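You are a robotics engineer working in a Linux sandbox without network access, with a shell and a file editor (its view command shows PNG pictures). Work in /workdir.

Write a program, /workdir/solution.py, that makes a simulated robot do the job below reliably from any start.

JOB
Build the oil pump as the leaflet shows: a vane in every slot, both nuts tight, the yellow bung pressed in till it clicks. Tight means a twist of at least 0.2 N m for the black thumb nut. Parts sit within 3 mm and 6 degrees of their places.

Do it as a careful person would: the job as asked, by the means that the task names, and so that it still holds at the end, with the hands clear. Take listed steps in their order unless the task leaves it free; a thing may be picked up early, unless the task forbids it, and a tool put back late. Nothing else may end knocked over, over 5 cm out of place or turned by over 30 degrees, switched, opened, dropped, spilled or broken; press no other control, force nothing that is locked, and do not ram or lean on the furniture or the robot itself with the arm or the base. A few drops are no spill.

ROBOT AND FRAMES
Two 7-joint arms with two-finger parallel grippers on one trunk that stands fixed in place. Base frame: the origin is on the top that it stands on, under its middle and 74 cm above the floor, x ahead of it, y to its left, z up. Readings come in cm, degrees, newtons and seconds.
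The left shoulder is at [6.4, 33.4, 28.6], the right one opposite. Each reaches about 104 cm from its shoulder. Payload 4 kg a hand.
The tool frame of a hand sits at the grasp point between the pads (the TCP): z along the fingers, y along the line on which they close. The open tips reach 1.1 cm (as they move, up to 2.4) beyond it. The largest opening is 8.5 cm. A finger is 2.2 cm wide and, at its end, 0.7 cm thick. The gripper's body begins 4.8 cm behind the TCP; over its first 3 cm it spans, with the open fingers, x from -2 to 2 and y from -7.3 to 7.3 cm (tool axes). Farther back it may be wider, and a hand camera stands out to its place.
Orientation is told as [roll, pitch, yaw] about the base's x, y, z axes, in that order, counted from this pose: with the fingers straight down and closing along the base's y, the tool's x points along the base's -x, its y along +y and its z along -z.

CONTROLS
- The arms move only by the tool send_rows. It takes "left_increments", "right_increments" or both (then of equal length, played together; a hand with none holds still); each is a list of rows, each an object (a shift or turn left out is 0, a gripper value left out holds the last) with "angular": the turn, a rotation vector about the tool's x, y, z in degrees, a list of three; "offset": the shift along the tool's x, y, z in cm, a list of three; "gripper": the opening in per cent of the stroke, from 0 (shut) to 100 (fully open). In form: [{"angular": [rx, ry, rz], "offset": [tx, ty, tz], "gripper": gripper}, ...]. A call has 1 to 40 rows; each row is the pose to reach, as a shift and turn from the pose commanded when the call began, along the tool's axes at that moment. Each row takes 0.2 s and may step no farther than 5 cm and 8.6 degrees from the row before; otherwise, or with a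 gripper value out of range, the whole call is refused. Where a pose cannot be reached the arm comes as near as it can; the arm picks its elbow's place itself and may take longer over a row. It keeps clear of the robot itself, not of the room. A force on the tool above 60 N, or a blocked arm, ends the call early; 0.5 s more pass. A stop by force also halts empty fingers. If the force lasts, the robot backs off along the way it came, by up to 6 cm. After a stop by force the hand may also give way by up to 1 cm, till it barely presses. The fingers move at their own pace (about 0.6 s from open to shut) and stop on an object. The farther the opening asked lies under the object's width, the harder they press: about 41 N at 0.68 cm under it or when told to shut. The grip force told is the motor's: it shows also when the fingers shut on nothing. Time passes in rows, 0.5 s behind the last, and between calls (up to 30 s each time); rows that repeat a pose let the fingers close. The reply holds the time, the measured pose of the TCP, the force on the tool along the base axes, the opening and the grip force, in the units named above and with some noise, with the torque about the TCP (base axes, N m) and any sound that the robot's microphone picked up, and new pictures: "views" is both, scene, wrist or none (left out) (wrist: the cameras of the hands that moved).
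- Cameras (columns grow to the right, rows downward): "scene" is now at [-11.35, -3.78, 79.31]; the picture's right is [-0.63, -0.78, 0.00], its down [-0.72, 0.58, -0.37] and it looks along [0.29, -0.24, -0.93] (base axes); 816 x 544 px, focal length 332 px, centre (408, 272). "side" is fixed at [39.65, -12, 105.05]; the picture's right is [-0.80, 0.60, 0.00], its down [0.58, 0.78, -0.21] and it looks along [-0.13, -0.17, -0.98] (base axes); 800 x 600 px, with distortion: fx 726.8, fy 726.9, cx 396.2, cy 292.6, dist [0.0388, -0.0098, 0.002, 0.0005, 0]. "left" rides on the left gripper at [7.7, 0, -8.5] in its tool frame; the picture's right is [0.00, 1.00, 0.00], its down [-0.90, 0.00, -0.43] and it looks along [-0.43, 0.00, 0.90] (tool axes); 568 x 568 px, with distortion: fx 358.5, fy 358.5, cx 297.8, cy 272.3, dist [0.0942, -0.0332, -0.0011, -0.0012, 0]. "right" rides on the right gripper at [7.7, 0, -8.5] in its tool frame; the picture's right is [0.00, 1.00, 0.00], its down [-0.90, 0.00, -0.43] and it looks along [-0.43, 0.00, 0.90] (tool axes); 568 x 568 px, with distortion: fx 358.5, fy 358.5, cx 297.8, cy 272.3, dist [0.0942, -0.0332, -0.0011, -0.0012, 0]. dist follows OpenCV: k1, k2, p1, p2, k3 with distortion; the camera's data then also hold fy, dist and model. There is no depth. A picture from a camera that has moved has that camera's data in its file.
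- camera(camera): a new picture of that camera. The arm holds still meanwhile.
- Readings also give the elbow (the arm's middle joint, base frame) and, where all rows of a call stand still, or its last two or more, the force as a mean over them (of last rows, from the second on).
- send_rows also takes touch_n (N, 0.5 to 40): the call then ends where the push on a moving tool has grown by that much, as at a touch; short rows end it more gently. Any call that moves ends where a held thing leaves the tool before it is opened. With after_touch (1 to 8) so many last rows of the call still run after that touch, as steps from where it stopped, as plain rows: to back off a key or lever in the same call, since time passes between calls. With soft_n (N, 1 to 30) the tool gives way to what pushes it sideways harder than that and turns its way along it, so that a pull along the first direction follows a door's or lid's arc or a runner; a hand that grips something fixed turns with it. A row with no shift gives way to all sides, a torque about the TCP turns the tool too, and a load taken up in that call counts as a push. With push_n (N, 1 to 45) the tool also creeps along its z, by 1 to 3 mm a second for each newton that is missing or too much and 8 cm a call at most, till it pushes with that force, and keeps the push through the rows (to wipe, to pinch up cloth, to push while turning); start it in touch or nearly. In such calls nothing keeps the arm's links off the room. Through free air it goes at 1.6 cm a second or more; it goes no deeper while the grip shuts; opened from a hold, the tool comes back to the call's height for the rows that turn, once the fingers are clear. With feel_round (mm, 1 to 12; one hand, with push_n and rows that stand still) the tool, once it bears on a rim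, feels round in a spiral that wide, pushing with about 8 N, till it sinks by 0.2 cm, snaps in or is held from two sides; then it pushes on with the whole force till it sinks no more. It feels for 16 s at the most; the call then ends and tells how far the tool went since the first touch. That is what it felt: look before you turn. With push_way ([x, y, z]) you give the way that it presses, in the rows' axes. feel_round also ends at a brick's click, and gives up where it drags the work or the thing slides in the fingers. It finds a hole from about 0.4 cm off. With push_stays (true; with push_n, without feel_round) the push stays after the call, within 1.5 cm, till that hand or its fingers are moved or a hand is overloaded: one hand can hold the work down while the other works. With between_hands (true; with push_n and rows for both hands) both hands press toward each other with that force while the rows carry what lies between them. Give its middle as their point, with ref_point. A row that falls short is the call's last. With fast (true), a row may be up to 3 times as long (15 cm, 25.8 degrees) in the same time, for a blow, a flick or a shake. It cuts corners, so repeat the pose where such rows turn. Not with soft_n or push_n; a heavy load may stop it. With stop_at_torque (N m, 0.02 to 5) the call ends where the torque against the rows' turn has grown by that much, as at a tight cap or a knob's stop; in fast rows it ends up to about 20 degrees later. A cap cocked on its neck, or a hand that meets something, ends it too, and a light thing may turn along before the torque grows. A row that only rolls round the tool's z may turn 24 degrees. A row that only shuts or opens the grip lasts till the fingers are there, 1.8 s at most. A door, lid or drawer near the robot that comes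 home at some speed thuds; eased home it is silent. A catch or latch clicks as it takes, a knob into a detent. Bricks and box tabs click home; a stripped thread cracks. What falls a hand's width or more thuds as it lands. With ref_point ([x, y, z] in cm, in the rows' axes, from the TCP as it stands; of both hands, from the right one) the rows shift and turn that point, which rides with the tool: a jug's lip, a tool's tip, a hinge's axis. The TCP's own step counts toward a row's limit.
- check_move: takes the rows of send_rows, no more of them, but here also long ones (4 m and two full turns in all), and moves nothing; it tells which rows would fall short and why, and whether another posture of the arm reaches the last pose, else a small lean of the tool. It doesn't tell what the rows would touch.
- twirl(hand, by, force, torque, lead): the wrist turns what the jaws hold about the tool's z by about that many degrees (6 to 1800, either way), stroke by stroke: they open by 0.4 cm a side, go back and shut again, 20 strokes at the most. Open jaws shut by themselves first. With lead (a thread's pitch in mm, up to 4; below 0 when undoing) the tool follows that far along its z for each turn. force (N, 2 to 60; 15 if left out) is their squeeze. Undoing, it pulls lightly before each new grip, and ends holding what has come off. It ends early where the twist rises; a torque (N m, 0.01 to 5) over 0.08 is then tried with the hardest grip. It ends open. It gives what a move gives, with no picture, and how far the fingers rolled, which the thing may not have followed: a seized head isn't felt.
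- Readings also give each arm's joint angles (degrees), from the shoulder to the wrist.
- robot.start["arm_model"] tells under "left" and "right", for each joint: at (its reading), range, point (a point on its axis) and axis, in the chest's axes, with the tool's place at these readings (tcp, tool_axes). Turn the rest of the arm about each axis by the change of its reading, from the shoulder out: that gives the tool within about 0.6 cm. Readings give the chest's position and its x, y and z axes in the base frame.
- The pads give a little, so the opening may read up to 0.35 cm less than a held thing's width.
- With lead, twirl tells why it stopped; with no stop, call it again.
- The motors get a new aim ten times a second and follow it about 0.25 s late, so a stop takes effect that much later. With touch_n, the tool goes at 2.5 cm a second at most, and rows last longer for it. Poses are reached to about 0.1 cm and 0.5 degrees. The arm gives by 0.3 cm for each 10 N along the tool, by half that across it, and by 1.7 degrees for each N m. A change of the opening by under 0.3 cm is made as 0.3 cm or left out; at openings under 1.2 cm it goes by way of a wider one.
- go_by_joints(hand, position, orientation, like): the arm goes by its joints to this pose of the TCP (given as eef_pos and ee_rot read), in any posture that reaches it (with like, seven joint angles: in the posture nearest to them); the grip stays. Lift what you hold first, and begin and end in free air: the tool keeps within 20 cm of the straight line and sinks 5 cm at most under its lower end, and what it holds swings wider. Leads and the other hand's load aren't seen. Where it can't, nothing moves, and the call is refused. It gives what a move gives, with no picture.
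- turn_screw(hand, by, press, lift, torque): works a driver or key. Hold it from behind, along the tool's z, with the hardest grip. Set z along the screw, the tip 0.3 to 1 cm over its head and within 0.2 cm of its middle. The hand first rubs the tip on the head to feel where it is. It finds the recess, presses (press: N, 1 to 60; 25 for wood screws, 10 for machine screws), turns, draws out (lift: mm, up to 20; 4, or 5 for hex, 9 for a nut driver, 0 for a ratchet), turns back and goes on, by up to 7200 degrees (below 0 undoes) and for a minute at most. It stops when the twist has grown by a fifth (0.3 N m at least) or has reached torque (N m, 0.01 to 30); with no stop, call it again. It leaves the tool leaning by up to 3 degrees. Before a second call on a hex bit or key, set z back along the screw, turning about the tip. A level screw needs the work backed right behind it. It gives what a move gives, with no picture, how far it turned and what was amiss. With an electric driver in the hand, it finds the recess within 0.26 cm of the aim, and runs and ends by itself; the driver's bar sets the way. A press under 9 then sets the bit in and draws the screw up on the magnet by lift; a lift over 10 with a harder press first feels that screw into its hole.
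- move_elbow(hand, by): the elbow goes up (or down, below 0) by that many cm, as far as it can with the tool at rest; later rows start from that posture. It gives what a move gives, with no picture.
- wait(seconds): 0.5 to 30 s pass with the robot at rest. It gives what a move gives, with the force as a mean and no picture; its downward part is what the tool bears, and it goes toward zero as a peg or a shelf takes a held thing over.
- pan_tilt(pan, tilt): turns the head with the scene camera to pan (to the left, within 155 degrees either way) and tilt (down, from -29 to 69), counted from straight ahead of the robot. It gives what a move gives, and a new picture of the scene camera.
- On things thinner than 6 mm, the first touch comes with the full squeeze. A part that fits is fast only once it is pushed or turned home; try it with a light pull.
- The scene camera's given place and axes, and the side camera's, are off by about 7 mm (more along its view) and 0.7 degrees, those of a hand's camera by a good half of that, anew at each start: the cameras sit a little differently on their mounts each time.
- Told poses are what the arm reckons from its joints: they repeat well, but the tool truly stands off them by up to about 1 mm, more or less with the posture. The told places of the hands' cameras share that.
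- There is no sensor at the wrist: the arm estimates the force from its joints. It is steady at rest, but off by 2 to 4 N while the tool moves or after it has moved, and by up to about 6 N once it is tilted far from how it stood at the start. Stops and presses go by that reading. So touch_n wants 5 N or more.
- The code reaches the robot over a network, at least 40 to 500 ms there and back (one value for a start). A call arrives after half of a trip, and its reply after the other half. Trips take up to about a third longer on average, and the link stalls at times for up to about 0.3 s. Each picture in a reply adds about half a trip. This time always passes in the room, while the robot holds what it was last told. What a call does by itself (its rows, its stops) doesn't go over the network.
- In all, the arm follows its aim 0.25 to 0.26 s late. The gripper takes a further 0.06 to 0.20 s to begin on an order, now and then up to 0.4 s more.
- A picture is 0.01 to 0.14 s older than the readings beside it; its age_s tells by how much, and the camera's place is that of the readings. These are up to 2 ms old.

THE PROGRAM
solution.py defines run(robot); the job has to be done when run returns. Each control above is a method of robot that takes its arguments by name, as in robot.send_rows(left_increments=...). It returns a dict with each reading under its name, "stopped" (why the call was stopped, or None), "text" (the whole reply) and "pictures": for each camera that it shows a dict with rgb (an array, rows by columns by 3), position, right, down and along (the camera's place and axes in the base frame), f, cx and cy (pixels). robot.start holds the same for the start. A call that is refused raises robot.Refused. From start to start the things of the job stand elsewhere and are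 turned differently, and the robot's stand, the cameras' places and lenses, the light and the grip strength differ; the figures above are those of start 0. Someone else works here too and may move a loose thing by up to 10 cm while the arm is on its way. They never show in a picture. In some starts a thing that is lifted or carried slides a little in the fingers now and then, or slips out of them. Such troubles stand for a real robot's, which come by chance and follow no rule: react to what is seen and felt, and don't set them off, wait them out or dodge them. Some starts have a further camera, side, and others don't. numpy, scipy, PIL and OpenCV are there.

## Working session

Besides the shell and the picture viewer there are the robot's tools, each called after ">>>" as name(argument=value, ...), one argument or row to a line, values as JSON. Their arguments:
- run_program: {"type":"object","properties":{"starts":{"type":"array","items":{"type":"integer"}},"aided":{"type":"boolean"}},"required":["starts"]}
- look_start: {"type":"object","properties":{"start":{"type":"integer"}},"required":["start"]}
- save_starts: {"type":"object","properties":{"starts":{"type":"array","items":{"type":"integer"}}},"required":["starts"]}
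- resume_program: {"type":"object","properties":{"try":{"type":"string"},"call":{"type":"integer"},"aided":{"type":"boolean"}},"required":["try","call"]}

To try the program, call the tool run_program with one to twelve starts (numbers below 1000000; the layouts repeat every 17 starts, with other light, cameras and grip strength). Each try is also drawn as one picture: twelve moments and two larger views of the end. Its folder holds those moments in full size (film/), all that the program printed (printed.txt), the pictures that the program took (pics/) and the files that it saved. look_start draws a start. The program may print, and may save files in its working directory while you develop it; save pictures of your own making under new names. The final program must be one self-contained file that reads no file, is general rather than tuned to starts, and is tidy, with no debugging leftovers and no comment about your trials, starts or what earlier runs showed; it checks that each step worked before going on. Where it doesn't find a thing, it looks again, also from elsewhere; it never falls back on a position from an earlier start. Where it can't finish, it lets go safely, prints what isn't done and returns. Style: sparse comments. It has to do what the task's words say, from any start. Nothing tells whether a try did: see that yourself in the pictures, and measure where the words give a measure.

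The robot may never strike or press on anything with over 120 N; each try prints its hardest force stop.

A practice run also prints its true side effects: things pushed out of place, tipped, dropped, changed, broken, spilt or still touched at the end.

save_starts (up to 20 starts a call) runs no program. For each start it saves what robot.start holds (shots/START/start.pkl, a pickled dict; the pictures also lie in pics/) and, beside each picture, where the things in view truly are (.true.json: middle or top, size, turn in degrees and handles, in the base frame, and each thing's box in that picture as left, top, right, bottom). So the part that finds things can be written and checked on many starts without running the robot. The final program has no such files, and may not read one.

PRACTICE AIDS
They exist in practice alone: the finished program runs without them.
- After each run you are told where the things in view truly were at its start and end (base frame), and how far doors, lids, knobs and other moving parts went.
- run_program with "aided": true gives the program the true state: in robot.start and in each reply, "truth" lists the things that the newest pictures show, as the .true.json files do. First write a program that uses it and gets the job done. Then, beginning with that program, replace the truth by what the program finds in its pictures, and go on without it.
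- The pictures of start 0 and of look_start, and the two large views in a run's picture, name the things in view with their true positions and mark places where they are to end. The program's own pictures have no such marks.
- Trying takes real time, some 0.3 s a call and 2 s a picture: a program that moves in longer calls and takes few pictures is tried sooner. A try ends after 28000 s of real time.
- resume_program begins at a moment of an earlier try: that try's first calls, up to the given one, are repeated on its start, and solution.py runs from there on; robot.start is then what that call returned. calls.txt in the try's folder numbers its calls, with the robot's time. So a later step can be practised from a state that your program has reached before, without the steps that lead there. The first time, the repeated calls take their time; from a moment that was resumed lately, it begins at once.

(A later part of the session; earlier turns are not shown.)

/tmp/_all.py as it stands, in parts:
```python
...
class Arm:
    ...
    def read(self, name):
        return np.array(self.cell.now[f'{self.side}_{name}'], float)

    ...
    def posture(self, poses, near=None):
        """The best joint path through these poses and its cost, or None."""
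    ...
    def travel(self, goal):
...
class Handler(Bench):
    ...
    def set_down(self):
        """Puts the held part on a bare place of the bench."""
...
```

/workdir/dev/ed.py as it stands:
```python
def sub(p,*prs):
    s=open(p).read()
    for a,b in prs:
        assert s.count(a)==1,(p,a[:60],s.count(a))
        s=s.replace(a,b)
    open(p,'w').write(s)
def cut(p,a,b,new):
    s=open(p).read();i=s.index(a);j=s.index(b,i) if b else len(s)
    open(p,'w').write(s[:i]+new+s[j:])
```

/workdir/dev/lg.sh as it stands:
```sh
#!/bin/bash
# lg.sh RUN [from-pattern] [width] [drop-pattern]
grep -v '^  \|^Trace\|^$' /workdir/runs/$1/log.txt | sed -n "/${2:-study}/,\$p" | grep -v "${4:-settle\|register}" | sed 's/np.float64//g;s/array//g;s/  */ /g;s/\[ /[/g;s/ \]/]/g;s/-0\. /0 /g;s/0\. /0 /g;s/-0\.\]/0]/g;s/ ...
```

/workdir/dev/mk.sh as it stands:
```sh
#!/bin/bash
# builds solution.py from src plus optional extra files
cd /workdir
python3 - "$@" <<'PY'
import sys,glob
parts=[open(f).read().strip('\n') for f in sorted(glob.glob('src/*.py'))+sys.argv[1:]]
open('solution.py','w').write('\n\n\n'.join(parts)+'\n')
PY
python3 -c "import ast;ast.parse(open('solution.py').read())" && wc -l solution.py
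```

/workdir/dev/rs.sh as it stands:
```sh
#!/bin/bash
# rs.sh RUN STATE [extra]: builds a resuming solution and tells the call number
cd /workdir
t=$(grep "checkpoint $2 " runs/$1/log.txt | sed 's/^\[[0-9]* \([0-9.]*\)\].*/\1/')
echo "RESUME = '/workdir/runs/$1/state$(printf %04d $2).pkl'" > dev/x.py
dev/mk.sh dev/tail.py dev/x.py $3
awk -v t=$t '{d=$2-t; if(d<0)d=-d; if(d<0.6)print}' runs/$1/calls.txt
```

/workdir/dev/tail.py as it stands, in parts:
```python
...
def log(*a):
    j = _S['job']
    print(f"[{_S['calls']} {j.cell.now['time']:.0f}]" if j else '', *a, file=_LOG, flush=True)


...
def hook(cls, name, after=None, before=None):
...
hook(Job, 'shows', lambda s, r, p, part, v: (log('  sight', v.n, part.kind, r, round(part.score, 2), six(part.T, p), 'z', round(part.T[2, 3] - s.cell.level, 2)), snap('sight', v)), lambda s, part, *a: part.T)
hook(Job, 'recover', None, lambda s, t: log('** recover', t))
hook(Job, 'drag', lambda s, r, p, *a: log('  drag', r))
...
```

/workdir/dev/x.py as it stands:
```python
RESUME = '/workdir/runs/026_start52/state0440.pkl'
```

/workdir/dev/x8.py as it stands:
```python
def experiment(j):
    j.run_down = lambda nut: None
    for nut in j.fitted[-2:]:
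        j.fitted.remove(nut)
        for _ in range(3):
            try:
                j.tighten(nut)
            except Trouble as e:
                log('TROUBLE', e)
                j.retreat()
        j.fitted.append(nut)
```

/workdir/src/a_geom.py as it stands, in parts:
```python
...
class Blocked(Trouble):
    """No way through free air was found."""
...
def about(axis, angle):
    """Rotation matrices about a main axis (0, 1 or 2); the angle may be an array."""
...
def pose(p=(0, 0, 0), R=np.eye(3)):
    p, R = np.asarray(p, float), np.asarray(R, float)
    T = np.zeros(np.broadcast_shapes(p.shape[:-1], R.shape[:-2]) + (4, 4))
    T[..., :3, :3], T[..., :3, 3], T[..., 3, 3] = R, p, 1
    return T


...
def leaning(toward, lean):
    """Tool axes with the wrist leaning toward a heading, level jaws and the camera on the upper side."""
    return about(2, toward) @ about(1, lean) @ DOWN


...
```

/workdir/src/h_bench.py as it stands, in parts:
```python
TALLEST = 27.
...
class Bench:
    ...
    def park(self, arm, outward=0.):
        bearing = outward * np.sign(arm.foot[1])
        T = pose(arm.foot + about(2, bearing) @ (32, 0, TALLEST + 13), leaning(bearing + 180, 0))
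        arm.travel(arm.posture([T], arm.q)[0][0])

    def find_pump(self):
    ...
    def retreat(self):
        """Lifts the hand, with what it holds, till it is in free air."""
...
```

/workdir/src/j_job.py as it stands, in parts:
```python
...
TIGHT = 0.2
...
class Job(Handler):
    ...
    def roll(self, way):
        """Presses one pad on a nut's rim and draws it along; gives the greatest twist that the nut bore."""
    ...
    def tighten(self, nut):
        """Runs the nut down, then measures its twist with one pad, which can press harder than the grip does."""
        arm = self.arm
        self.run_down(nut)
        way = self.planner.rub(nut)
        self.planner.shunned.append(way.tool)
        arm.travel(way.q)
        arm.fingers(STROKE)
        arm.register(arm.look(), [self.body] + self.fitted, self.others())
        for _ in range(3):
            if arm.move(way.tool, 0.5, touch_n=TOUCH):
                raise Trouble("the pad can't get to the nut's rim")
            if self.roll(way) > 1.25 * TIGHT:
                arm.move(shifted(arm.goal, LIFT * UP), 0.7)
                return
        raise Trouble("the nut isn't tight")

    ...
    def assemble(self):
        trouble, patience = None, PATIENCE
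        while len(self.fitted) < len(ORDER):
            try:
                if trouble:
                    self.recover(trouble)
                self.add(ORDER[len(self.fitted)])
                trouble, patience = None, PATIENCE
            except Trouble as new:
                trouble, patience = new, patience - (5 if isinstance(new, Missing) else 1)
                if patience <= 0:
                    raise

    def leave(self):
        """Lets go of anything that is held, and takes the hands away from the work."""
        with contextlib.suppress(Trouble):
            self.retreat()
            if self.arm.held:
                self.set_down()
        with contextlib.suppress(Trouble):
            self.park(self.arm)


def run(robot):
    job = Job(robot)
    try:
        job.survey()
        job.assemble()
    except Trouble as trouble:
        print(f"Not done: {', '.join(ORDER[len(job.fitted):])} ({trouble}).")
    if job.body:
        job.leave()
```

```bash
cd /workdir && python3 - <<'EOF'
exec(open('dev/ed.py').read())
sub('src/h_bench.py',
("""        bearing = outward * np.sign(arm.foot[1])
        T = pose(arm.foot + about(2, bearing) @ (32, 0, TALLEST + 13), leaning(bearing + 180, 0))
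        arm.travel(arm.posture([T], arm.q)[0][0])
""",
"""        for bearing in (outward + np.array([0, 20, 40, -20])) * np.sign(arm.foot[1]):
            T = pose(arm.foot + about(2, bearing) @ (32, 0, TALLEST + 13), leaning(bearing + 180, 0))
            found = arm.posture([T], arm.q)
            if found:
                with contextlib.suppress(Blocked):
                    return arm.travel(found[0][0])
        raise Blocked('no place to park the arm')
"""))
sub('src/j_job.py',
("if self.roll(way) > 1.25 * TIGHT:", "if self.roll(way) > 1.2 * TIGHT:"),
("            except Trouble as new:", "            except (Trouble, ValueError) as new:"),
("""        with contextlib.suppress(Trouble):
            self.retreat()
            if self.arm.held:
                self.set_down()
        with contextlib.suppress(Trouble):
""", """        with contextlib.suppress(Trouble, ValueError):
            self.retreat()
            if self.arm.held:
                self.set_down()
        with contextlib.suppress(Trouble, ValueError):
"""),
("    except Trouble as trouble:\n        print", "    except Exception as trouble:\n        print"))
sub('dev/tail.py',
("hook(Job, 'recover', None, lambda s, t: log('** recover', t))",
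 "hook(Job, 'recover', None, lambda s, t: log('** recover', t, *([] if isinstance(t, Trouble) else ['EXC'] + traceback.format_exception(t))))"))
EOF
python3 --version; dev/mk.sh dev/tail.py
```

```text
Python 3.13.15
2706 solution.py
```

>>> run_program(
  starts=[71,73,75,76,77,78],
)

```text
start 71: the program ran to its end; ended at 1269 s after 480 calls; force stops 0; side effects: none; picture: runs/042_start71/film.png
truly, at the start (base frame, cm): port plate middle [15.0, 77.5, 2.2], turned -90.0 degrees; port plate middle [24.0, 77.5, 2.2], turned -90.0 degrees; pump rotor middle [6.9, 44.1, 1.2], turned 118.0 degrees; cam ring middle [3.8, 69.3, 1.2], turned 104.0 degrees; pump vane middle [16.5, 30.2, 1.8], turned 0.0 degrees; pump vane middle [16.5, 26.0, 1.8], turned 0.0 degrees; pump vane middle [16.5, 21.8, 1.8], turned 0.0 degrees; pump vane middle [24.0, 30.2, 1.8], turned 0.0 degrees; pump vane middle [24.0, 26.0, 1.8], turned 0.0 degrees; pump vane middle [24.0, 21.8, 1.8], turned 0.0 degrees; pump cover middle [19.7, 13.3, 0.9], turned 77.0 degrees; black thumb nut middle [16.7, 63.5, 0.8], turned -114.0 degrees; black thumb nut middle [33.3, 29.9, 0.8], turned 135.0 degrees; priming bung middle [13.4, 27.1, 1.0], turned -116.0 degrees; pump leaflet middle [40.7, 60.6, 13.3], turned -96.0 degrees; pen pot middle [52.0, 13.0, 4.9], turned -90.0 degrees
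truly, at the end (base frame, cm): port plate middle [18.5, 51.0, 6.1], turned 90.0 degrees; port plate middle [18.5, 51.0, 3.1], turned 90.0 degrees; pump rotor middle [18.5, 51.0, 4.6], turned 150.0 degrees; cam ring middle [18.5, 51.0, 4.6], turned -90.0 degrees; pump vane middle [17.2, 51.8, 4.6], turned 149.0 degrees; pump vane middle [18.5, 49.5, 4.6], turned 91.0 degrees; pump vane middle [19.8, 50.2, 4.6], turned -31.0 degrees; pump vane middle [19.8, 51.8, 4.6], turned 30.0 degrees; pump vane middle [18.5, 52.5, 4.6], turned 90.0 degrees; pump vane middle [17.2, 50.2, 4.6], turned 30.0 degrees; pump cover middle [18.5, 51.0, 7.2], turned -90.0 degrees; black thumb nut middle [18.5, 55.0, 8.3], turned -113.0 degrees; black thumb nut middle [18.5, 47.0, 8.3], turned 127.0 degrees; priming bung middle [18.5, 51.0, 8.2], turned 7.0 degrees; box leaflet middle [44.9, -25.0, 13.3], turned -90.0 degrees; pump leaflet middle [40.7, 60.6, 13.3], turned -96.0 degrees
truly, parts that move: spares box left side turns from 90 (shut) to 0 (open) degrees: 0 at the start, 0 to 0 on the way, 0 at the end; spares box inner wall turns from 90 (shut) to 0 (open) degrees: 0 at the start, 0 to 0 on the way, 0 at the end; spares box wall top turns from 90 (shut) to 0 (open) degrees: -0 at the start, -0 to -0 on the way, -0 at the end

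start 73: the program ran to its end; ended at 1536 s after 610 calls; force stops 0; side effects: none; picture: runs/042_start73/film.png
truly, at the start (base frame, cm): port plate middle [20.0, -72.5, 2.2], turned 90.0 degrees; port plate middle [11.0, -72.5, 2.2], turned 90.0 degrees; pump rotor middle [26.2, -46.2, 1.2], turned 1.0 degrees; cam ring middle [33.2, -63.0, 1.2], turned -94.0 degrees; pump vane middle [18.5, -25.2, 1.8], turned -180.0 degrees; pump vane middle [18.5, -21.0, 1.8], turned -180.0 degrees; pump vane middle [18.5, -16.8, 1.8], turned -180.0 degrees; pump vane middle [11.0, -25.2, 1.8], turned -180.0 degrees; pump vane middle [11.0, -21.0, 1.8], turned -180.0 degrees; pump vane middle [11.0, -16.8, 1.8], turned -180.0 degrees; pump cover middle [25.6, -30.3, 0.9], turned 67.0 degrees; black thumb nut middle [16.9, -32.6, 0.8], turned 84.0 degrees; black thumb nut middle [36.0, -15.8, 0.8], turned -153.0 degrees; priming bung middle [7.2, -43.9, 1.0], turned -128.0 degrees; spares box right front ear middle [30.9, 13.2, 0.2], turned to -0.0 degrees (shut 90.0, open 0.0)
truly, at the end (base frame, cm): port plate middle [16.5, -45.9, 6.1], turned -90.0 degrees; port plate middle [16.5, -46.0, 3.1], turned 90.0 degrees; pump rotor middle [16.5, -46.0, 4.6], turned -91.0 degrees; cam ring middle [16.5, -46.0, 4.6], turned 90.0 degrees; pump vane middle [16.5, -47.6, 4.6], turned 89.0 degrees; pump vane middle [16.5, -44.4, 4.6], turned 90.0 degrees; pump vane middle [17.9, -46.8, 4.6], turned 151.0 degrees; pump vane middle [17.8, -45.2, 4.6], turned -150.0 degrees; pump vane middle [15.1, -45.2, 4.6], turned 150.0 degrees; pump vane middle [15.2, -46.8, 4.6], turned -151.0 degrees; pump cover middle [16.5, -46.0, 7.2], turned -90.0 degrees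; black thumb nut middle [16.5, -50.0, 8.3], turned -166.0 degrees; black thumb nut middle [16.5, -42.0, 8.3], turned 49.0 degrees; priming bung middle [16.5, -46.0, 8.2], turned -146.0 degrees; spares box right side middle [30.9, 23.3, 0.2], turned to 0.0 degrees (shut 90.0, open 0.0); spares box middle [21.0, 23.3, 0.2], turned 0.0 degrees
truly, parts that move: spares box right front ear turns from 90 (shut) to 0 (open) degrees: -0 at the start, -0 to -0 on the way, -0 at the end; spares box right side turns from 90 (shut) to 0 (open) degrees: 0 at the start, 0 to 0 on the way, 0 at the end; spares box inner wall turns from 90 (shut) to 0 (open) degrees: 0 at the start, 0 to 0 on the way, 0 at the end; spares box wall top turns from 90 (shut) to 0 (open) degrees: -0 at the start, -0 to -0 on the way, -0 at the end; spares box left front ear turns from 90 (shut) to 0 (open) degrees: -0 at the start, -0 to -0 on the way, -0 at the end; spares box right back ear turns from 90 (shut) to 0 (open) degrees: 0 at the start, 0 to 0 on the way, 0 at the end

start 75: the program ran to its end; ended at 1223 s after 491 calls; force stops 0; side effects: none; picture: runs/042_start75/film.png
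truly, at the start (base frame, cm): port plate middle [20.0, -72.5, 2.2], turned 90.0 degrees; port plate middle [11.0, -72.5, 2.2], turned 90.0 degrees; pump rotor middle [8.4, -51.4, 1.2], turned 148.0 degrees; cam ring middle [28.2, -46.8, 1.2], turned -39.0 degrees; pump vane middle [18.5, -25.2, 1.8], turned -180.0 degrees; pump vane middle [18.5, -21.0, 1.8], turned -180.0 degrees; pump vane middle [18.5, -16.8, 1.8], turned -180.0 degrees; pump vane middle [11.0, -25.2, 1.8], turned -180.0 degrees; pump vane middle [11.0, -21.0, 1.8], turned -180.0 degrees; pump vane middle [11.0, -16.8, 1.8], turned -180.0 degrees; pump cover middle [18.2, -60.9, 0.9], turned -117.0 degrees; black thumb nut middle [36.5, -58.8, 0.8], turned 137.0 degrees; black thumb nut middle [22.9, -34.5, 0.8], turned 128.0 degrees; priming bung middle [24.4, -15.7, 1.0], turned -71.0 degrees; spares box right front ear middle [30.9, 13.2, 0.2], turned to -0.0 degrees (shut 90.0, open 0.0)
truly, at the end (base frame, cm): port plate middle [16.5, -46.0, 6.1], turned -90.0 degrees; port plate middle [16.5, -46.0, 3.1], turned 90.0 degrees; cam ring middle [16.5, -46.0, 4.6], turned -90.0 degrees; pump vane middle [16.5, -47.6, 4.6], turned 90.0 degrees; pump vane middle [16.5, -44.5, 4.6], turned 90.0 degrees; pump vane middle [17.9, -46.8, 4.6], turned 150.0 degrees; pump vane middle [17.8, -45.3, 4.6], turned -150.0 degrees; pump vane middle [15.2, -45.2, 4.6], turned 149.0 degrees; pump vane middle [15.2, -46.8, 4.6], turned -149.0 degrees; pump cover middle [16.5, -46.0, 7.2], turned -90.0 degrees; black thumb nut middle [16.5, -42.0, 8.3], turned 122.0 degrees; black thumb nut middle [16.5, -50.0, 8.3], turned 34.0 degrees; priming bung middle [16.5, -46.0, 8.2], turned 66.0 degrees;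 spares box right back ear middle [30.9, 33.2, 0.2], turned to 0.0 degrees (shut 90.0, open 0.0); spares box right side middle [30.9, 23.3, 0.2], turned to 0.0 degrees (shut 90.0, open 0.0); spares box right lid wing middle [29.9, 42.9, 0.2], turned to 0.0 degrees (shut 90.0, open 0.0)
truly, parts that move: spares box right front ear turns from 90 (shut) to 0 (open) degrees: -0 at the start, -0 to -0 on the way, -0 at the end; spares box right back ear turns from 90 (shut) to 0 (open) degrees: 0 at the start, 0 to 0 on the way, 0 at the end; spares box right side turns from 90 (shut) to 0 (open) degrees: 0 at the start, 0 to 0 on the way, 0 at the end; spares box inner wall turns from 90 (shut) to 0 (open) degrees: 0 at the start, 0 to 0 on the way, 0 at the end; spares box wall top turns from 90 (shut) to 0 (open) degrees: -0 at the start, -0 to -0 on the way, -0 at the end; spares box left front ear turns from 90 (shut) to 0 (open) degrees: -0 at the start, -0 to -0 on the way, -0 at the end; spares box right lid wing turns from 90 (shut) to 0 (open) degrees: 0 at the start, 0 to 0 on the way, 0 at the end

start 76: the program ran to its end; ended at 1440 s after 504 calls; force stops 0; side effects: none; picture: runs/042_start76/film.png
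truly, at the start (base frame, cm): port plate middle [20.0, -62.5, 2.2], turned 90.0 degrees; port plate middle [11.0, -62.5, 2.2], turned 90.0 degrees; pump rotor middle [29.9, -56.5, 1.2], turned -175.0 degrees; cam ring middle [29.9, -41.5, 1.2], turned 3.0 degrees; pump vane middle [18.5, -15.2, 1.8], turned -180.0 degrees; pump vane middle [18.5, -11.0, 1.8], turned -180.0 degrees; pump vane middle [18.5, -6.8, 1.8], turned -180.0 degrees; pump vane middle [11.0, -15.2, 1.8], turned -180.0 degrees; pump vane middle [11.0, -11.0, 1.8], turned -180.0 degrees; pump vane middle [11.0, -6.8, 1.8], turned -180.0 degrees; pump cover middle [12.1, -48.0, 0.9], turned -3.0 degrees; black thumb nut middle [2.7, -15.4, 0.8], turned 63.0 degrees; black thumb nut middle [19.9, 1.1, 0.8], turned 176.0 degrees; priming bung middle [11.5, -23.2, 1.0], turned -125.0 degrees
truly, at the end (base frame, cm): port plate middle [16.5, -36.0, 6.1], turned 90.0 degrees; port plate middle [16.5, -36.0, 3.1], turned 90.0 degrees; pump rotor middle [16.5, -36.0, 4.6], turned -150.0 degrees; cam ring middle [16.5, -36.0, 4.6], turned -90.0 degrees; pump vane middle [17.9, -36.8, 4.6], turned 149.0 degrees; pump vane middle [17.9, -35.2, 4.6], turned -151.0 degrees; pump vane middle [15.2, -35.2, 4.6], turned 148.0 degrees; pump vane middle [16.5, -34.5, 4.6], turned 90.0 degrees; pump vane middle [15.2, -36.8, 4.6], turned -152.0 degrees; pump vane middle [16.5, -37.5, 4.6], turned 88.0 degrees; pump cover middle [16.5, -36.0, 7.2], turned -90.0 degrees; black thumb nut middle [16.5, -32.0, 8.3], turned -91.0 degrees; black thumb nut middle [16.5, -40.0, 8.3], turned -135.0 degrees; priming bung middle [16.5, -36.0, 8.2], turned 108.0 degrees
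truly, parts that move: spares box inner wall turns from 90 (shut) to 0 (open) degrees: 0 at the start, 0 to 0 on the way, 0 at the end; spares box right front ear turns from 90 (shut) to 0 (open) degrees: -0 at the start, -0 to -0 on the way, -0 at the end

start 77: the program ran to its end; ended at 1213 s after 480 calls; force stops 0; side effects: none; picture: runs/042_start77/film.png
truly, at the start (base frame, cm): port plate middle [15.0, 77.5, 2.2], turned -90.0 degrees; port plate middle [24.0, 77.5, 2.2], turned -90.0 degrees; pump rotor middle [3.4, 66.7, 1.2], turned 109.0 degrees; cam ring middle [18.2, 64.9, 1.2], turned -175.0 degrees; pump vane middle [16.5, 30.2, 1.8], turned 0.0 degrees; pump vane middle [16.5, 26.0, 1.8], turned 0.0 degrees; pump vane middle [16.5, 21.8, 1.8], turned 0.0 degrees; pump vane middle [24.0, 30.2, 1.8], turned 0.0 degrees; pump vane middle [24.0, 26.0, 1.8], turned 0.0 degrees; pump vane middle [24.0, 21.8, 1.8], turned 0.0 degrees; pump cover middle [8.7, 53.8, 0.9], turned -72.0 degrees; black thumb nut middle [12.2, 12.3, 0.8], turned 7.0 degrees; black thumb nut middle [25.0, 39.0, 0.8], turned -13.0 degrees; priming bung middle [20.3, 20.3, 1.0], turned -160.0 degrees; pen pot middle [52.0, 13.0, 4.9], turned -90.0 degrees; spares box left front ear middle [23.9, -8.2, 0.2], turned to -0.0 degrees (shut 90.0, open 0.0)
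truly, at the end (base frame, cm): port plate middle [18.5, 51.0, 6.1], turned 90.0 degrees; port plate middle [18.5, 51.0, 3.1], turned 90.0 degrees; pump rotor middle [18.5, 51.0, 4.6], turned 30.0 degrees; cam ring middle [18.5, 51.0, 4.6], turned 90.0 degrees; pump vane middle [17.2, 51.8, 4.6], turned 150.0 degrees; pump vane middle [18.5, 52.6, 4.6], turned 90.0 degrees; pump vane middle [19.8, 50.3, 4.6], turned -32.0 degrees; pump vane middle [19.8, 51.8, 4.6], turned 31.0 degrees; pump vane middle [17.2, 50.3, 4.6], turned 30.0 degrees; pump vane middle [18.5, 49.5, 4.6], turned 89.0 degrees; pump cover middle [18.5, 51.0, 7.2], turned -91.0 degrees; black thumb nut middle [18.5, 55.0, 8.3], turned 24.0 degrees; black thumb nut middle [18.5, 47.0, 8.3], turned -97.0 degrees; priming bung middle [18.5, 51.0, 8.2], turned -41.0 degrees; box leaflet middle [44.9, -25.0, 13.3], turned -90.0 degrees; pump leaflet middle [46.0, 56.6, 13.3], turned -98.0 degrees
truly, parts that move: spares box left front ear turns from 90 (shut) to 0 (open) degrees: -0 at the start, -0 to -0 on the way, -0 at the end; spares box left side turns from 90 (shut) to 0 (open) degrees: 0 at the start, 0 to 0 on the way, 0 at the end; spares box inner wall turns from 90 (shut) to 0 (open) degrees: 0 at the start, 0 to 0 on the way, 0 at the end; spares box wall top turns from 90 (shut) to 0 (open) degrees: -0 at the start, -0 to -0 on the way, -0 at the end

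start 78: the program ran to its end; ended at 1351 s after 516 calls; force stops 0; side effects: none; picture: runs/042_start78/film.png
truly, at the start (base frame, cm): port plate middle [15.0, 77.5, 2.2], turned -90.0 degrees; port plate middle [24.0, 77.5, 2.2], turned -90.0 degrees; pump rotor middle [24.8, 51.4, 1.2], turned -53.0 degrees; cam ring middle [2.8, 68.1, 1.2], turned -3.0 degrees; pump vane middle [16.5, 30.2, 1.8], turned 0.0 degrees; pump vane middle [16.5, 26.0, 1.8], turned 0.0 degrees; pump vane middle [16.5, 21.8, 1.8], turned 0.0 degrees; pump vane middle [24.0, 30.2, 1.8], turned 0.0 degrees; pump vane middle [24.0, 26.0, 1.8], turned 0.0 degrees; pump vane middle [24.0, 21.8, 1.8], turned 0.0 degrees; pump cover middle [25.7, 65.0, 0.9], turned 131.0 degrees; black thumb nut middle [31.8, 19.5, 0.8], turned 107.0 degrees; black thumb nut middle [17.6, 41.7, 0.8], turned -123.0 degrees; priming bung middle [-1.7, 27.9, 1.0], turned 82.0 degrees; pen pot middle [52.0, 13.0, 4.9], turned -90.0 degrees; spares box left front ear middle [23.9, -8.2, 0.2], turned to -0.0 degrees (shut 90.0, open 0.0)
truly, at the end (base frame, cm): port plate middle [18.5, 51.0, 6.1], turned 90.0 degrees; port plate middle [18.5, 51.0, 3.1], turned 90.0 degrees; pump rotor middle [18.5, 51.0, 4.6], turned 32.0 degrees; cam ring middle [18.5, 51.0, 4.6], turned -90.0 degrees; pump vane middle [19.8, 51.8, 4.6], turned 32.0 degrees; pump vane middle [18.5, 52.4, 4.6], turned 91.0 degrees; pump vane middle [19.8, 50.3, 4.6], turned -30.0 degrees; pump vane middle [17.1, 51.7, 4.6], turned 152.0 degrees; pump vane middle [17.1, 50.1, 4.6], turned 31.0 degrees; pump vane middle [18.6, 49.4, 4.6], turned 92.0 degrees; pump cover middle [18.5, 51.0, 7.2], turned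 -90.0 degrees; black thumb nut middle [18.5, 47.0, 8.3], turned 42.0 degrees; black thumb nut middle [18.5, 55.0, 8.3], turned -75.0 degrees; priming bung middle [18.5, 51.0, 8.2], turned 41.0 degrees; box leaflet middle [44.9, -25.0, 13.3], turned -90.0 degrees; spares box left back ear middle [23.9, -28.2, 0.2], turned to 0.0 degrees (shut 90.0, open 0.0)
truly, parts that move: spares box left front ear turns from 90 (shut) to 0 (open) degrees: -0 at the start, -0 to -0 on the way, -0 at the end; spares box left back ear turns from 90 (shut) to 0 (open) degrees: 0 at the start, 0 to 0 on the way, 0 at the end; spares box inner wall turns from 90 (shut) to 0 (open) degrees: 0 at the start, 0 to 0 on the way, 0 at the end; spares box wall top turns from 90 (shut) to 0 (open) degrees: -0 at the start, -0 to -0 on the way, -0 at the end; spares box right front ear turns from 90 (shut) to 0 (open) degrees: -0 at the start, -0 to -0 on the way, -0 at the end
```

```bash
cd /workdir; for s in 71 73 75 76 77 78; do echo "=== $s"; cat runs/042_start$s/printed.txt | tail -3; grep -E "\*\*|!!|lost at|twist|EXC|relay|drag|STOP|heard|end cpu|found|set down|press " runs/042_start$s/log.txt | cut -c1-230; done
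```

```text
=== 71
[358 932]   twist 0.245 bite 46 calls 19
[459 1216]   twist 0.243 bite 46 calls 20
[475 1254]    call send_rows stopped:  ['heard: snap'] F [-0.3  2.4 16. ] M [-0.22 -0.06 -0.18]
[480 1268] end cpu 70 fitted 14
=== 73
[51 146]    lost at [ 26.17 -46.05   4.75] send_rows 1.61 stopped in row 5 (right hand): the held thing left the tool; the commanded pose is now the measured one []
[51 146] !! call Lost the rotor slipped out of the fingers
[51 146] ** recover the rotor slipped out of the fingers
[66 176]   found rotor [ 26.29 -46.07   1.17] 0 0.7 
[390 988]   twist 0.285 bite 46 calls 13
[400 1006]    lost at [ 31.35 -17.33   5.63] go_by_joints 0.0 stopped (right hand): the held thing left the tool; the commanded pose is now the measured one []
[400 1006] !! call Lost the nut slipped out of the fingers
[400 1006] ** recover the nut slipped out of the fingers
[491 1187]   found nut [ 31.28 -16.28   1.28] 90 0.49 
[587 1486]   twist 0.281 bite 46 calls 15
[605 1522]    call send_rows stopped:  ['heard: snap'] F [ 0.3 -2.6 18.3] M [ 0.1  -0.1   0.27]
[610 1536] end cpu 87 fitted 14
=== 75
[46 138] !! add Lost the rotor isn't where it was
[46 138] ** recover the rotor isn't where it was
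[66 171]   found rotor [  5.27 -46.76   1.2 ] 0 0.69 
[379 901]   twist 0.301 bite 46 calls 17
[467 1162]   twist 0.292 bite 46 calls 14
[486 1209]    call send_rows stopped:  ['heard: snap'] F [ 1.   0.5 21.5] M [0.   0.09 0.03]
[491 1223] end cpu 68 fitted 14
=== 76
[155 408]    lost at [ 11.   -15.1    5.22] send_rows 0.0 stopped in row 5 (right hand): the held thing left the tool; the commanded pose is now the measured one []
[155 408] !! call Lost the vane slipped out of the fingers
[155 408] ** recover the vane slipped out of the fingers
[160 416] !! travel Blocked no free way for the arm
[173 464]   found vane [ 11.03 -15.15   1.74] 0 0.66 
[371 1050]   twist 0.311 bite 46 calls 16
[476 1364]   twist 0.279 bite 46 calls 20
[499 1424]    call send_rows stopped:  ['heard: snap'] F [ 2.1 -2.7 20.5] M [0.09 0.05 0.37]
[504 1440] end cpu 70 fitted 14
=== 77
[46 130] !! add Lost the rotor isn't where it was
[46 130] ** recover the rotor isn't where it was
[60 159]   found rotor [ 2.46 56.8   1.07] 0 0.66 
[361 891]   twist 0.286 bite 46 calls 16
[458 1162]   twist 0.282 bite 46 calls 16
[475 1199]    call send_rows stopped:  ['heard: snap'] F [-1.1 -1.1 26.3] M [ 0.14 -0.26  0.19]
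[480 1213] end cpu 70 fitted 14
=== 78
[74 186]    lost at [ 2.75 67.97  4.59] send_rows 0.0 stopped in row 5 (left hand): the held thing left the tool; the commanded pose is now the measured one []
[74 186] !! call Lost the ring slipped out of the fingers
[74 186] ** recover the ring slipped out of the fingers
[88 217]   found ring [ 2.76 67.91  1.13] 0 0.79 
[264 643]    lost at [25.67 65.07 10.74] go_by_joints 0.0 stopped (left hand): the held thing left the tool; the commanded pose is now the measured one []
[264 643] !! call Lost the cover slipped out of the fingers
[264 643] ** recover the cover slipped out of the fingers
[278 674]   found cover [25.73 65.42  0.78] 0 0.76 
[393 1010]   twist 0.31 bite 46 calls 16
[487 1283]   twist 0.29 bite 46 calls 16
[511 1337]    call send_rows stopped:  ['heard: snap'] F [-4.3  3.6 19.3] M [-0.19 -0.23 -0.15]
[516 1351] end cpu 75 fitted 14
```

```bash
cd /workdir && for s in 71 73 75 76 77 78; do echo "=== $s"; grep -E "held nut" runs/042_start$s/log.txt | cut -c1-100; done; dev/lg.sh 042_start71 "checkpoint 2[5-9].* nut" 150 | head -80; ls runs/042_start71/state*
```

```text
=== 71
[266 652]   held nut 2.6 35.9 [ 0.01  0.    0.    0.   -0.09  0.  ]
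[368 952]   held nut 2.6 36.2 [ 0.01  0.   -0.02  0.    0.02  0.  ]
=== 73
[303 732]   held nut 2.59 36.0 [-0.04  0.   -0.    0.   -0.1   0.  ]
[399 1004]   held nut 2.59 35.8 [ 0.02  0.   -0.05  0.   -0.01  0.  ]
[498 1203]   held nut 2.59 36.3 [-0.03  0.    0.02  0.   -0.21  0.  ]
=== 75
[293 657]   held nut 2.6 35.8 [-0.04  0.   -0.02  0.   -0.1   0.  ]
[387 919]   held nut 2.55 36.3 [ 0.02  0.    0.1   0.   -0.    0.  ]
=== 76
[288 760]   held nut 2.6 28.8 [0.   0.   0.   0.   0.09 0.  ]
[382 1076]   held nut 2.6 29.0 [-0.06  0.   -0.04  0.    0.1   0.  ]
=== 77
[273 626]   held nut 2.6 33.8 [-0.03  0.    0.01  0.    0.    0.  ]
[371 906]   held nut 2.6 33.7 [ 0.03  0.    0.01  0.   -0.16  0.  ]
=== 78
[305 739]   held nut 2.6 27.7 [-0.01  0.   -0.    0.    0.1   0.  ]
[402 1027]   held nut 2.6 27.8 [-0.02  0.    0.    0.   -0.16  0.  ]
257 == checkpoint 257 nut
257 plan nut final cost 2.3 lean -5 drop .00 open 3.98 cpu 1
261 confirm 44 nut True .69 [0.02 -.24 -.03 -.01 -.01 .]
266 held nut 2.6 35.9 [0.01 0 0 0 -.09 .]
271 hold 45 .51 [-.03 -.12 .03 -.2 .6 .02] 
274 lower .17 [0.4 0 6.8]
279 strokes 150.0 -5 [-65.89 7.58 0 136.25 -8.1 34.39 -107.5]
282 sight 46 nut True .76 [0.03 -.02 -.01 .03 .05 .] z 8.17
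285 sight 47 nut True .65 [0.01 0 .01 -.01 .02 .] z 8.18
293 sight 48 nut True .64 [0 0 -.16 .06 -.01 .] z 8.02
301 sight 49 nut True .67 [0 0 -.15 .01 .04 .] z 7.87
309 sight 50 nut True .65 [0.01 .01 -.16 .01 .01 0] z 7.71
317 sight 51 nut True .66 [0.01 -.01 -.17 .03 .07 .] z 7.54
325 sight 52 nut True .65 [-.01 .01 -.02 -.02 0 .] z 7.52
333 sight 53 nut True .66 [-.01 0 .01 -.04 -.05 .] z 7.53
358 twist .245 bite 46 calls 19
359 tight .1
359 == checkpoint 359 nut
359 plan nut final cost 3.2 lean -15 drop .00 open 3.98 cpu 0
363 confirm 55 nut True .68 [-.15 -.01 -.02 -.01 -.02 0]
368 held nut 2.6 36.2 [0.01 0 -.02 0 .02 .]
373 hold 56 .73 [-.02 -.12 0 -.07 .5 .02] 
375 lower .25 [1. .2 6.9]
380 strokes 150.0 -25 [-85.76 14.28 -10 135.37 -19.22 50.52 -29.44]
383 sight 57 nut True .73 [0 -.02 .08 .1 .04 .] z 8.26
386 sight 58 nut True .62 [0.01 -.01 0 .13 .13 0] z 8.26
394 sight 59 nut True .63 [0 -.01 -.16 .15 .17 0] z 8.1
402 sight 60 nut True .59 [0.01 0 -.16 .13 .1 0] z 7.94
410 sight 61 nut True .58 [0 0 -.15 .13 .05 0] z 7.78
418 sight 62 nut True .62 [0 0 -.17 .04 -.01 .] z 7.61
426 sight 63 nut True .64 [0 0 -.02 .01 .02 0] z 7.6
434 sight 64 nut True .62 [-.01 0 .01 .05 .05 .] z 7.6
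459 twist .243 bite 46 calls 20
460 tight .0
460 == checkpoint 460 bung
460 plan bung final cost 5.2 lean 45 drop .00 open 3.40 cpu 1
463 confirm 66 bung True .78 [-.02 -.05 -.01 0 .01 0]
468 held bung 2.0 35.6 [-.06 0 0 0 -.09 .]
472 hold 67 .66 [-.09 -.03 .02 -.04 .27 -.04] 
474 lower .27 [0.3 2.8 7.3]
475 call send_rows stopped: ['heard: snap'] F [-.3 2.4 16.] M [-.22 -.06 -.18]
479 sight 68 bung True .81 [0.03 -.01 -.18 -.03 -.02 0] z 7.22
480 end cpu 70 fitted 14
runs/042_start71/state0026.pkl
runs/042_start71/state0047.pkl
runs/042_start71/state0065.pkl
runs/042_start71/state0085.pkl
runs/042_start71/state0110.pkl
runs/042_start71/state0129.pkl
runs/042_start71/state0148.pkl
runs/042_start71/state0170.pkl
runs/042_start71/state0190.pkl
runs/042_start71/state0212.pkl
runs/042_start71/state0232.pkl
runs/042_start71/state0257.pkl
runs/042_start71/state0359.pkl
runs/042_start71/state0460.pkl
```

```bash
cd /workdir && dev/rs.sh 042_start71 460 "dev/xr.py dev/x8.py"
```

```text
2765 solution.py
455 1217.9 s send_rows
```

>>> resume_program(
  try="042_start71",
  call=455,
  aided=true,
)

```text
start 71: the program ran to its end; ended at 1462 s after 166 calls; force stops 0; side effects: none; picture: runs/043_start71/film.png
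truly, at the start (base frame, cm): port plate middle [15.0, 77.5, 2.2], turned -90.0 degrees; port plate middle [24.0, 77.5, 2.2], turned -90.0 degrees; pump rotor middle [6.9, 44.1, 1.2], turned 118.0 degrees; cam ring middle [3.8, 69.3, 1.2], turned 104.0 degrees; pump vane middle [16.5, 30.2, 1.8], turned 0.0 degrees; pump vane middle [16.5, 26.0, 1.8], turned 0.0 degrees; pump vane middle [16.5, 21.8, 1.8], turned 0.0 degrees; pump vane middle [24.0, 30.2, 1.8], turned 0.0 degrees; pump vane middle [24.0, 26.0, 1.8], turned 0.0 degrees; pump vane middle [24.0, 21.8, 1.8], turned 0.0 degrees; pump cover middle [19.7, 13.3, 0.9], turned 77.0 degrees; black thumb nut middle [16.7, 63.5, 0.8], turned -114.0 degrees; black thumb nut middle [33.3, 29.9, 0.8], turned 135.0 degrees; priming bung middle [13.4, 27.1, 1.0], turned -116.0 degrees; pump leaflet middle [40.7, 60.6, 13.3], turned -96.0 degrees; pen pot middle [52.0, 13.0, 4.9], turned -90.0 degrees
truly, at the end (base frame, cm): port plate middle [18.5, 51.0, 6.1], turned 90.0 degrees; port plate middle [18.5, 51.0, 3.1], turned 90.0 degrees; pump rotor middle [18.5, 51.0, 4.6], turned 151.0 degrees; cam ring middle [18.5, 51.0, 4.6], turned -90.0 degrees; pump vane middle [17.2, 51.7, 4.6], turned 150.0 degrees; pump vane middle [18.5, 49.5, 4.6], turned 91.0 degrees; pump vane middle [19.8, 50.2, 4.6], turned -31.0 degrees; pump vane middle [19.8, 51.8, 4.6], turned 31.0 degrees; pump vane middle [18.5, 52.6, 4.6], turned 90.0 degrees; pump vane middle [17.2, 50.2, 4.6], turned 30.0 degrees; pump cover middle [18.5, 51.0, 7.2], turned -90.0 degrees; black thumb nut middle [18.5, 55.0, 8.3], turned -117.0 degrees; black thumb nut middle [18.5, 47.0, 8.3], turned 123.0 degrees; priming bung middle [13.4, 27.1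, 1.0], turned -116.0 degrees; pump leaflet middle [40.7, 60.6, 13.3], turned -96.0 degrees; box leaflet middle [44.9, -25.0, 13.3], turned -90.0 degrees
truly, parts that move: spares box left side turns from 90 (shut) to 0 (open) degrees: 0 at the start, 0 to 0 on the way, 0 at the end; spares box inner wall turns from 90 (shut) to 0 (open) degrees: 0 at the start, 0 to 0 on the way, 0 at the end; spares box wall top turns from 90 (shut) to 0 (open) degrees: -0 at the start, -0 to -0 on the way, -0 at the end
```

```bash
cd /workdir && grep -v "register\|tight 0" runs/043_start71/log.txt | cut -c1-200 | awk '/^ \[\[/{n=0} {n++} !(/^ \[ /&&(n==3||n==4||n==6))'
```

```text
[460 1218] rub 0.06 46 lean 0 [ 0.1  -0.99  0.  ] [-87.84  16.46 -30.   131.17  14.19  35.31  41.21]
[484 1253]   twist 0.213 bite 46 calls 19
[484 1253] roll 0.21251665047697998 zero [ 0.49 -1.76  0.3 ] 
 [[  1.4   8.6  14.6  19.8  27.4  32.3  38.7  40.4  43.3  45.4  47.3  48.   46.6  44.7  46.7  46.1  46.    2.7]
 [ -0.9  -2.4  -4.5  -3.9  -5.6  -5.4  -4.7  -4.5  -4.2  -8.4 -13.3 -18.1 -18.2 -17.7 -18.1 -17.4 -17.3  -1.3]
 [  0.    0.    0.    0.    0.1   0.1   0.1   0.    0.    0.1   0.1   0.1   0.3   0.5   0.7   1.1   1.3   1.3]
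[484 1253] {'name': 'black thumb nut', 'centre': [18.5, 55.0, 8.3], 'size': [2.6, 2.6, 1.5], 'yaw': -115.0, 'tilt': 0, 'foot_top_z': [7.6, 9.1]}
[484 1253]    yaw -115.0
[501 1277]   twist 0.292 bite 46 calls 16
[501 1277] roll 0.29246691067674024 zero [ 0.21 -1.08  0.1 ] 
 [[  0.7   6.2  12.8  18.9  26.2  31.3  37.5  40.5  42.2  44.   46.5  47.1  48.5  48.5   3.5]
 [ -1.   -2.9  -2.4  -3.6  -5.3  -4.8  -4.2  -4.   -3.7  -8.1 -12.5 -18.  -20.3 -23.8  -1.4]
 [  0.1   0.    0.    0.    0.    0.    0.    0.    0.    0.    0.    0.1   0.1   0.2   0.2]
[501 1277]    yaw -116.0
[502 1279] rub 0.06 46 lean 0 [-0. -1. -0.] [ -87.26   16.56  -30.    131.03   14.25   35.37 -133.4 ]
[526 1320]   twist 0.244 bite 46 calls 20
[526 1320] roll 0.24381000000000003 zero [-0.1 -1.4  0. ] 
 [[  0.3   6.   10.4  18.2  23.   29.5  34.4  39.1  41.7  43.   44.6  46.4  46.7  47.8  46.2  45.4  46.5  43.    1.7]
 [ -1.1  -2.9  -2.1  -3.9  -4.   -4.4  -4.4  -4.6  -2.3  -2.3  -6.9 -12.  -16.8 -20.2 -20.3 -20.2 -20.3 -19.   -1.1]
 [  0.    0.    0.1   0.1   0.1   0.1   0.1   0.1   0.1   0.    0.1   0.1   0.1   0.2   0.5   0.7   0.9   1.1   1.1]
[526 1320]    yaw -117.0
[527 1322] rub 0.13 46 lean 0 [-0.99  0.1  -0.  ] [-29.39  12.46  30.   135.65 -11.12  34.01 -15.94]
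[548 1358]   twist 0.285 bite 46 calls 17
[548 1358] roll 0.28478369179805474 zero [-0.35  1.44  0.  ] 
 [[ -0.2   8.   15.4  23.   32.9  38.1  43.1  42.1  43.8  42.7  44.3  43.8  43.   42.5  44.2   3.1]
 [  0.6   2.    2.4   3.6   4.3   5.    5.4   2.3   0.   -5.1  -8.5 -11.6 -15.2 -18.  -20.6   1.8]
 [  0.   -0.   -0.   -0.    0.    0.    0.    0.    0.1   0.1   0.1   0.1   0.1   0.1   0.2   0.2]
[548 1358]    yaw -117.0
[549 1360] rub 0.61 46 lean -15 [-0.91  0.41 -0.  ] [-39.64  14.19  10.   134.76  -9.2   46.09  -9.1 ]
[570 1390]   twist 0.3 bite 46 calls 17
[570 1390] roll 0.2998064229376051 zero [-0.51  0.34 -0.2 ] 
 [[ -0.1   9.   18.5  26.9  36.8  44.6  42.2  42.5  45.9  43.7  44.8  42.6  44.2  45.   45.3   2. ]
 [  1.    1.3   3.    3.2   5.    4.    0.8  -2.9  -6.2  -9.5 -12.3 -15.4 -17.4 -20.6 -22.9   2.4]
 [ -0.1  -0.    0.    0.    0.    0.    0.1   0.1   0.1   0.1   0.1   0.2   0.2   0.2   0.3   0.3]
[570 1390]    yaw 125.0
[571 1392] rub 0.7 46 lean -15 [-0.99  0.1  -0.  ] [-28.51  14.85  30.   135.67 -19.02  46.82 -10.51]
[595 1425]   twist 0.247 bite 46 calls 20
[595 1425] roll 0.2465615040271731 zero [-1.15  1.53 -1.1 ] 
 [[ -0.6   7.2  16.3  24.6  35.4  37.9  43.3  42.5  41.8  43.8  43.3  43.   42.7  43.1  46.1  45.8  45.5  42.7  -0.6]
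 [  1.2   1.5   3.6   5.9   5.8   5.    6.2   1.3  -2.   -4.6  -7.8 -11.1 -14.2 -16.3 -17.1 -17.6 -17.6 -17.    0.7]
 [ -0.   -0.1  -0.   -0.   -0.   -0.   -0.    0.    0.    0.    0.1   0.1   0.1   0.2   0.4   0.6   0.9   1.2   1.2]
[595 1425]    yaw 124.0
[596 1428] rub 0.75 46 lean -10 [ 0.5  -0.87  0.  ] [-75.38  14.29 -30.   135.55  14.48  42.68   3.97]
[618 1459]   twist 0.245 bite 46 calls 18
[618 1459] roll 0.24459214497806187 zero [-0.36 -0.78 -0.4 ] 
 [[  1.2  13.7  22.2  29.9  40.5  44.4  47.   45.6  46.6  46.3  45.9  46.   45.9  47.1  47.7  48.    3.3]
 [ -0.9  -2.8  -4.4  -3.8  -4.6  -3.1  -6.7 -10.  -13.5 -16.7 -18.7 -18.8 -19.1 -19.7 -19.6 -19.7  -1.1]
 [ -0.   -0.1  -0.   -0.1  -0.1  -0.1  -0.   -0.    0.    0.    0.1   0.3   0.5   0.8   1.    1.2   1.2]
[618 1459]    yaw 123.0
[619 1462] end cpu 11 fitted 13
```

```bash
cd /workdir && dev/mk.sh dev/tail.py; df -h /workdir | tail -1
```

```text
2706 solution.py
/dev/vda        252G  9.7G   72G  12% /
```

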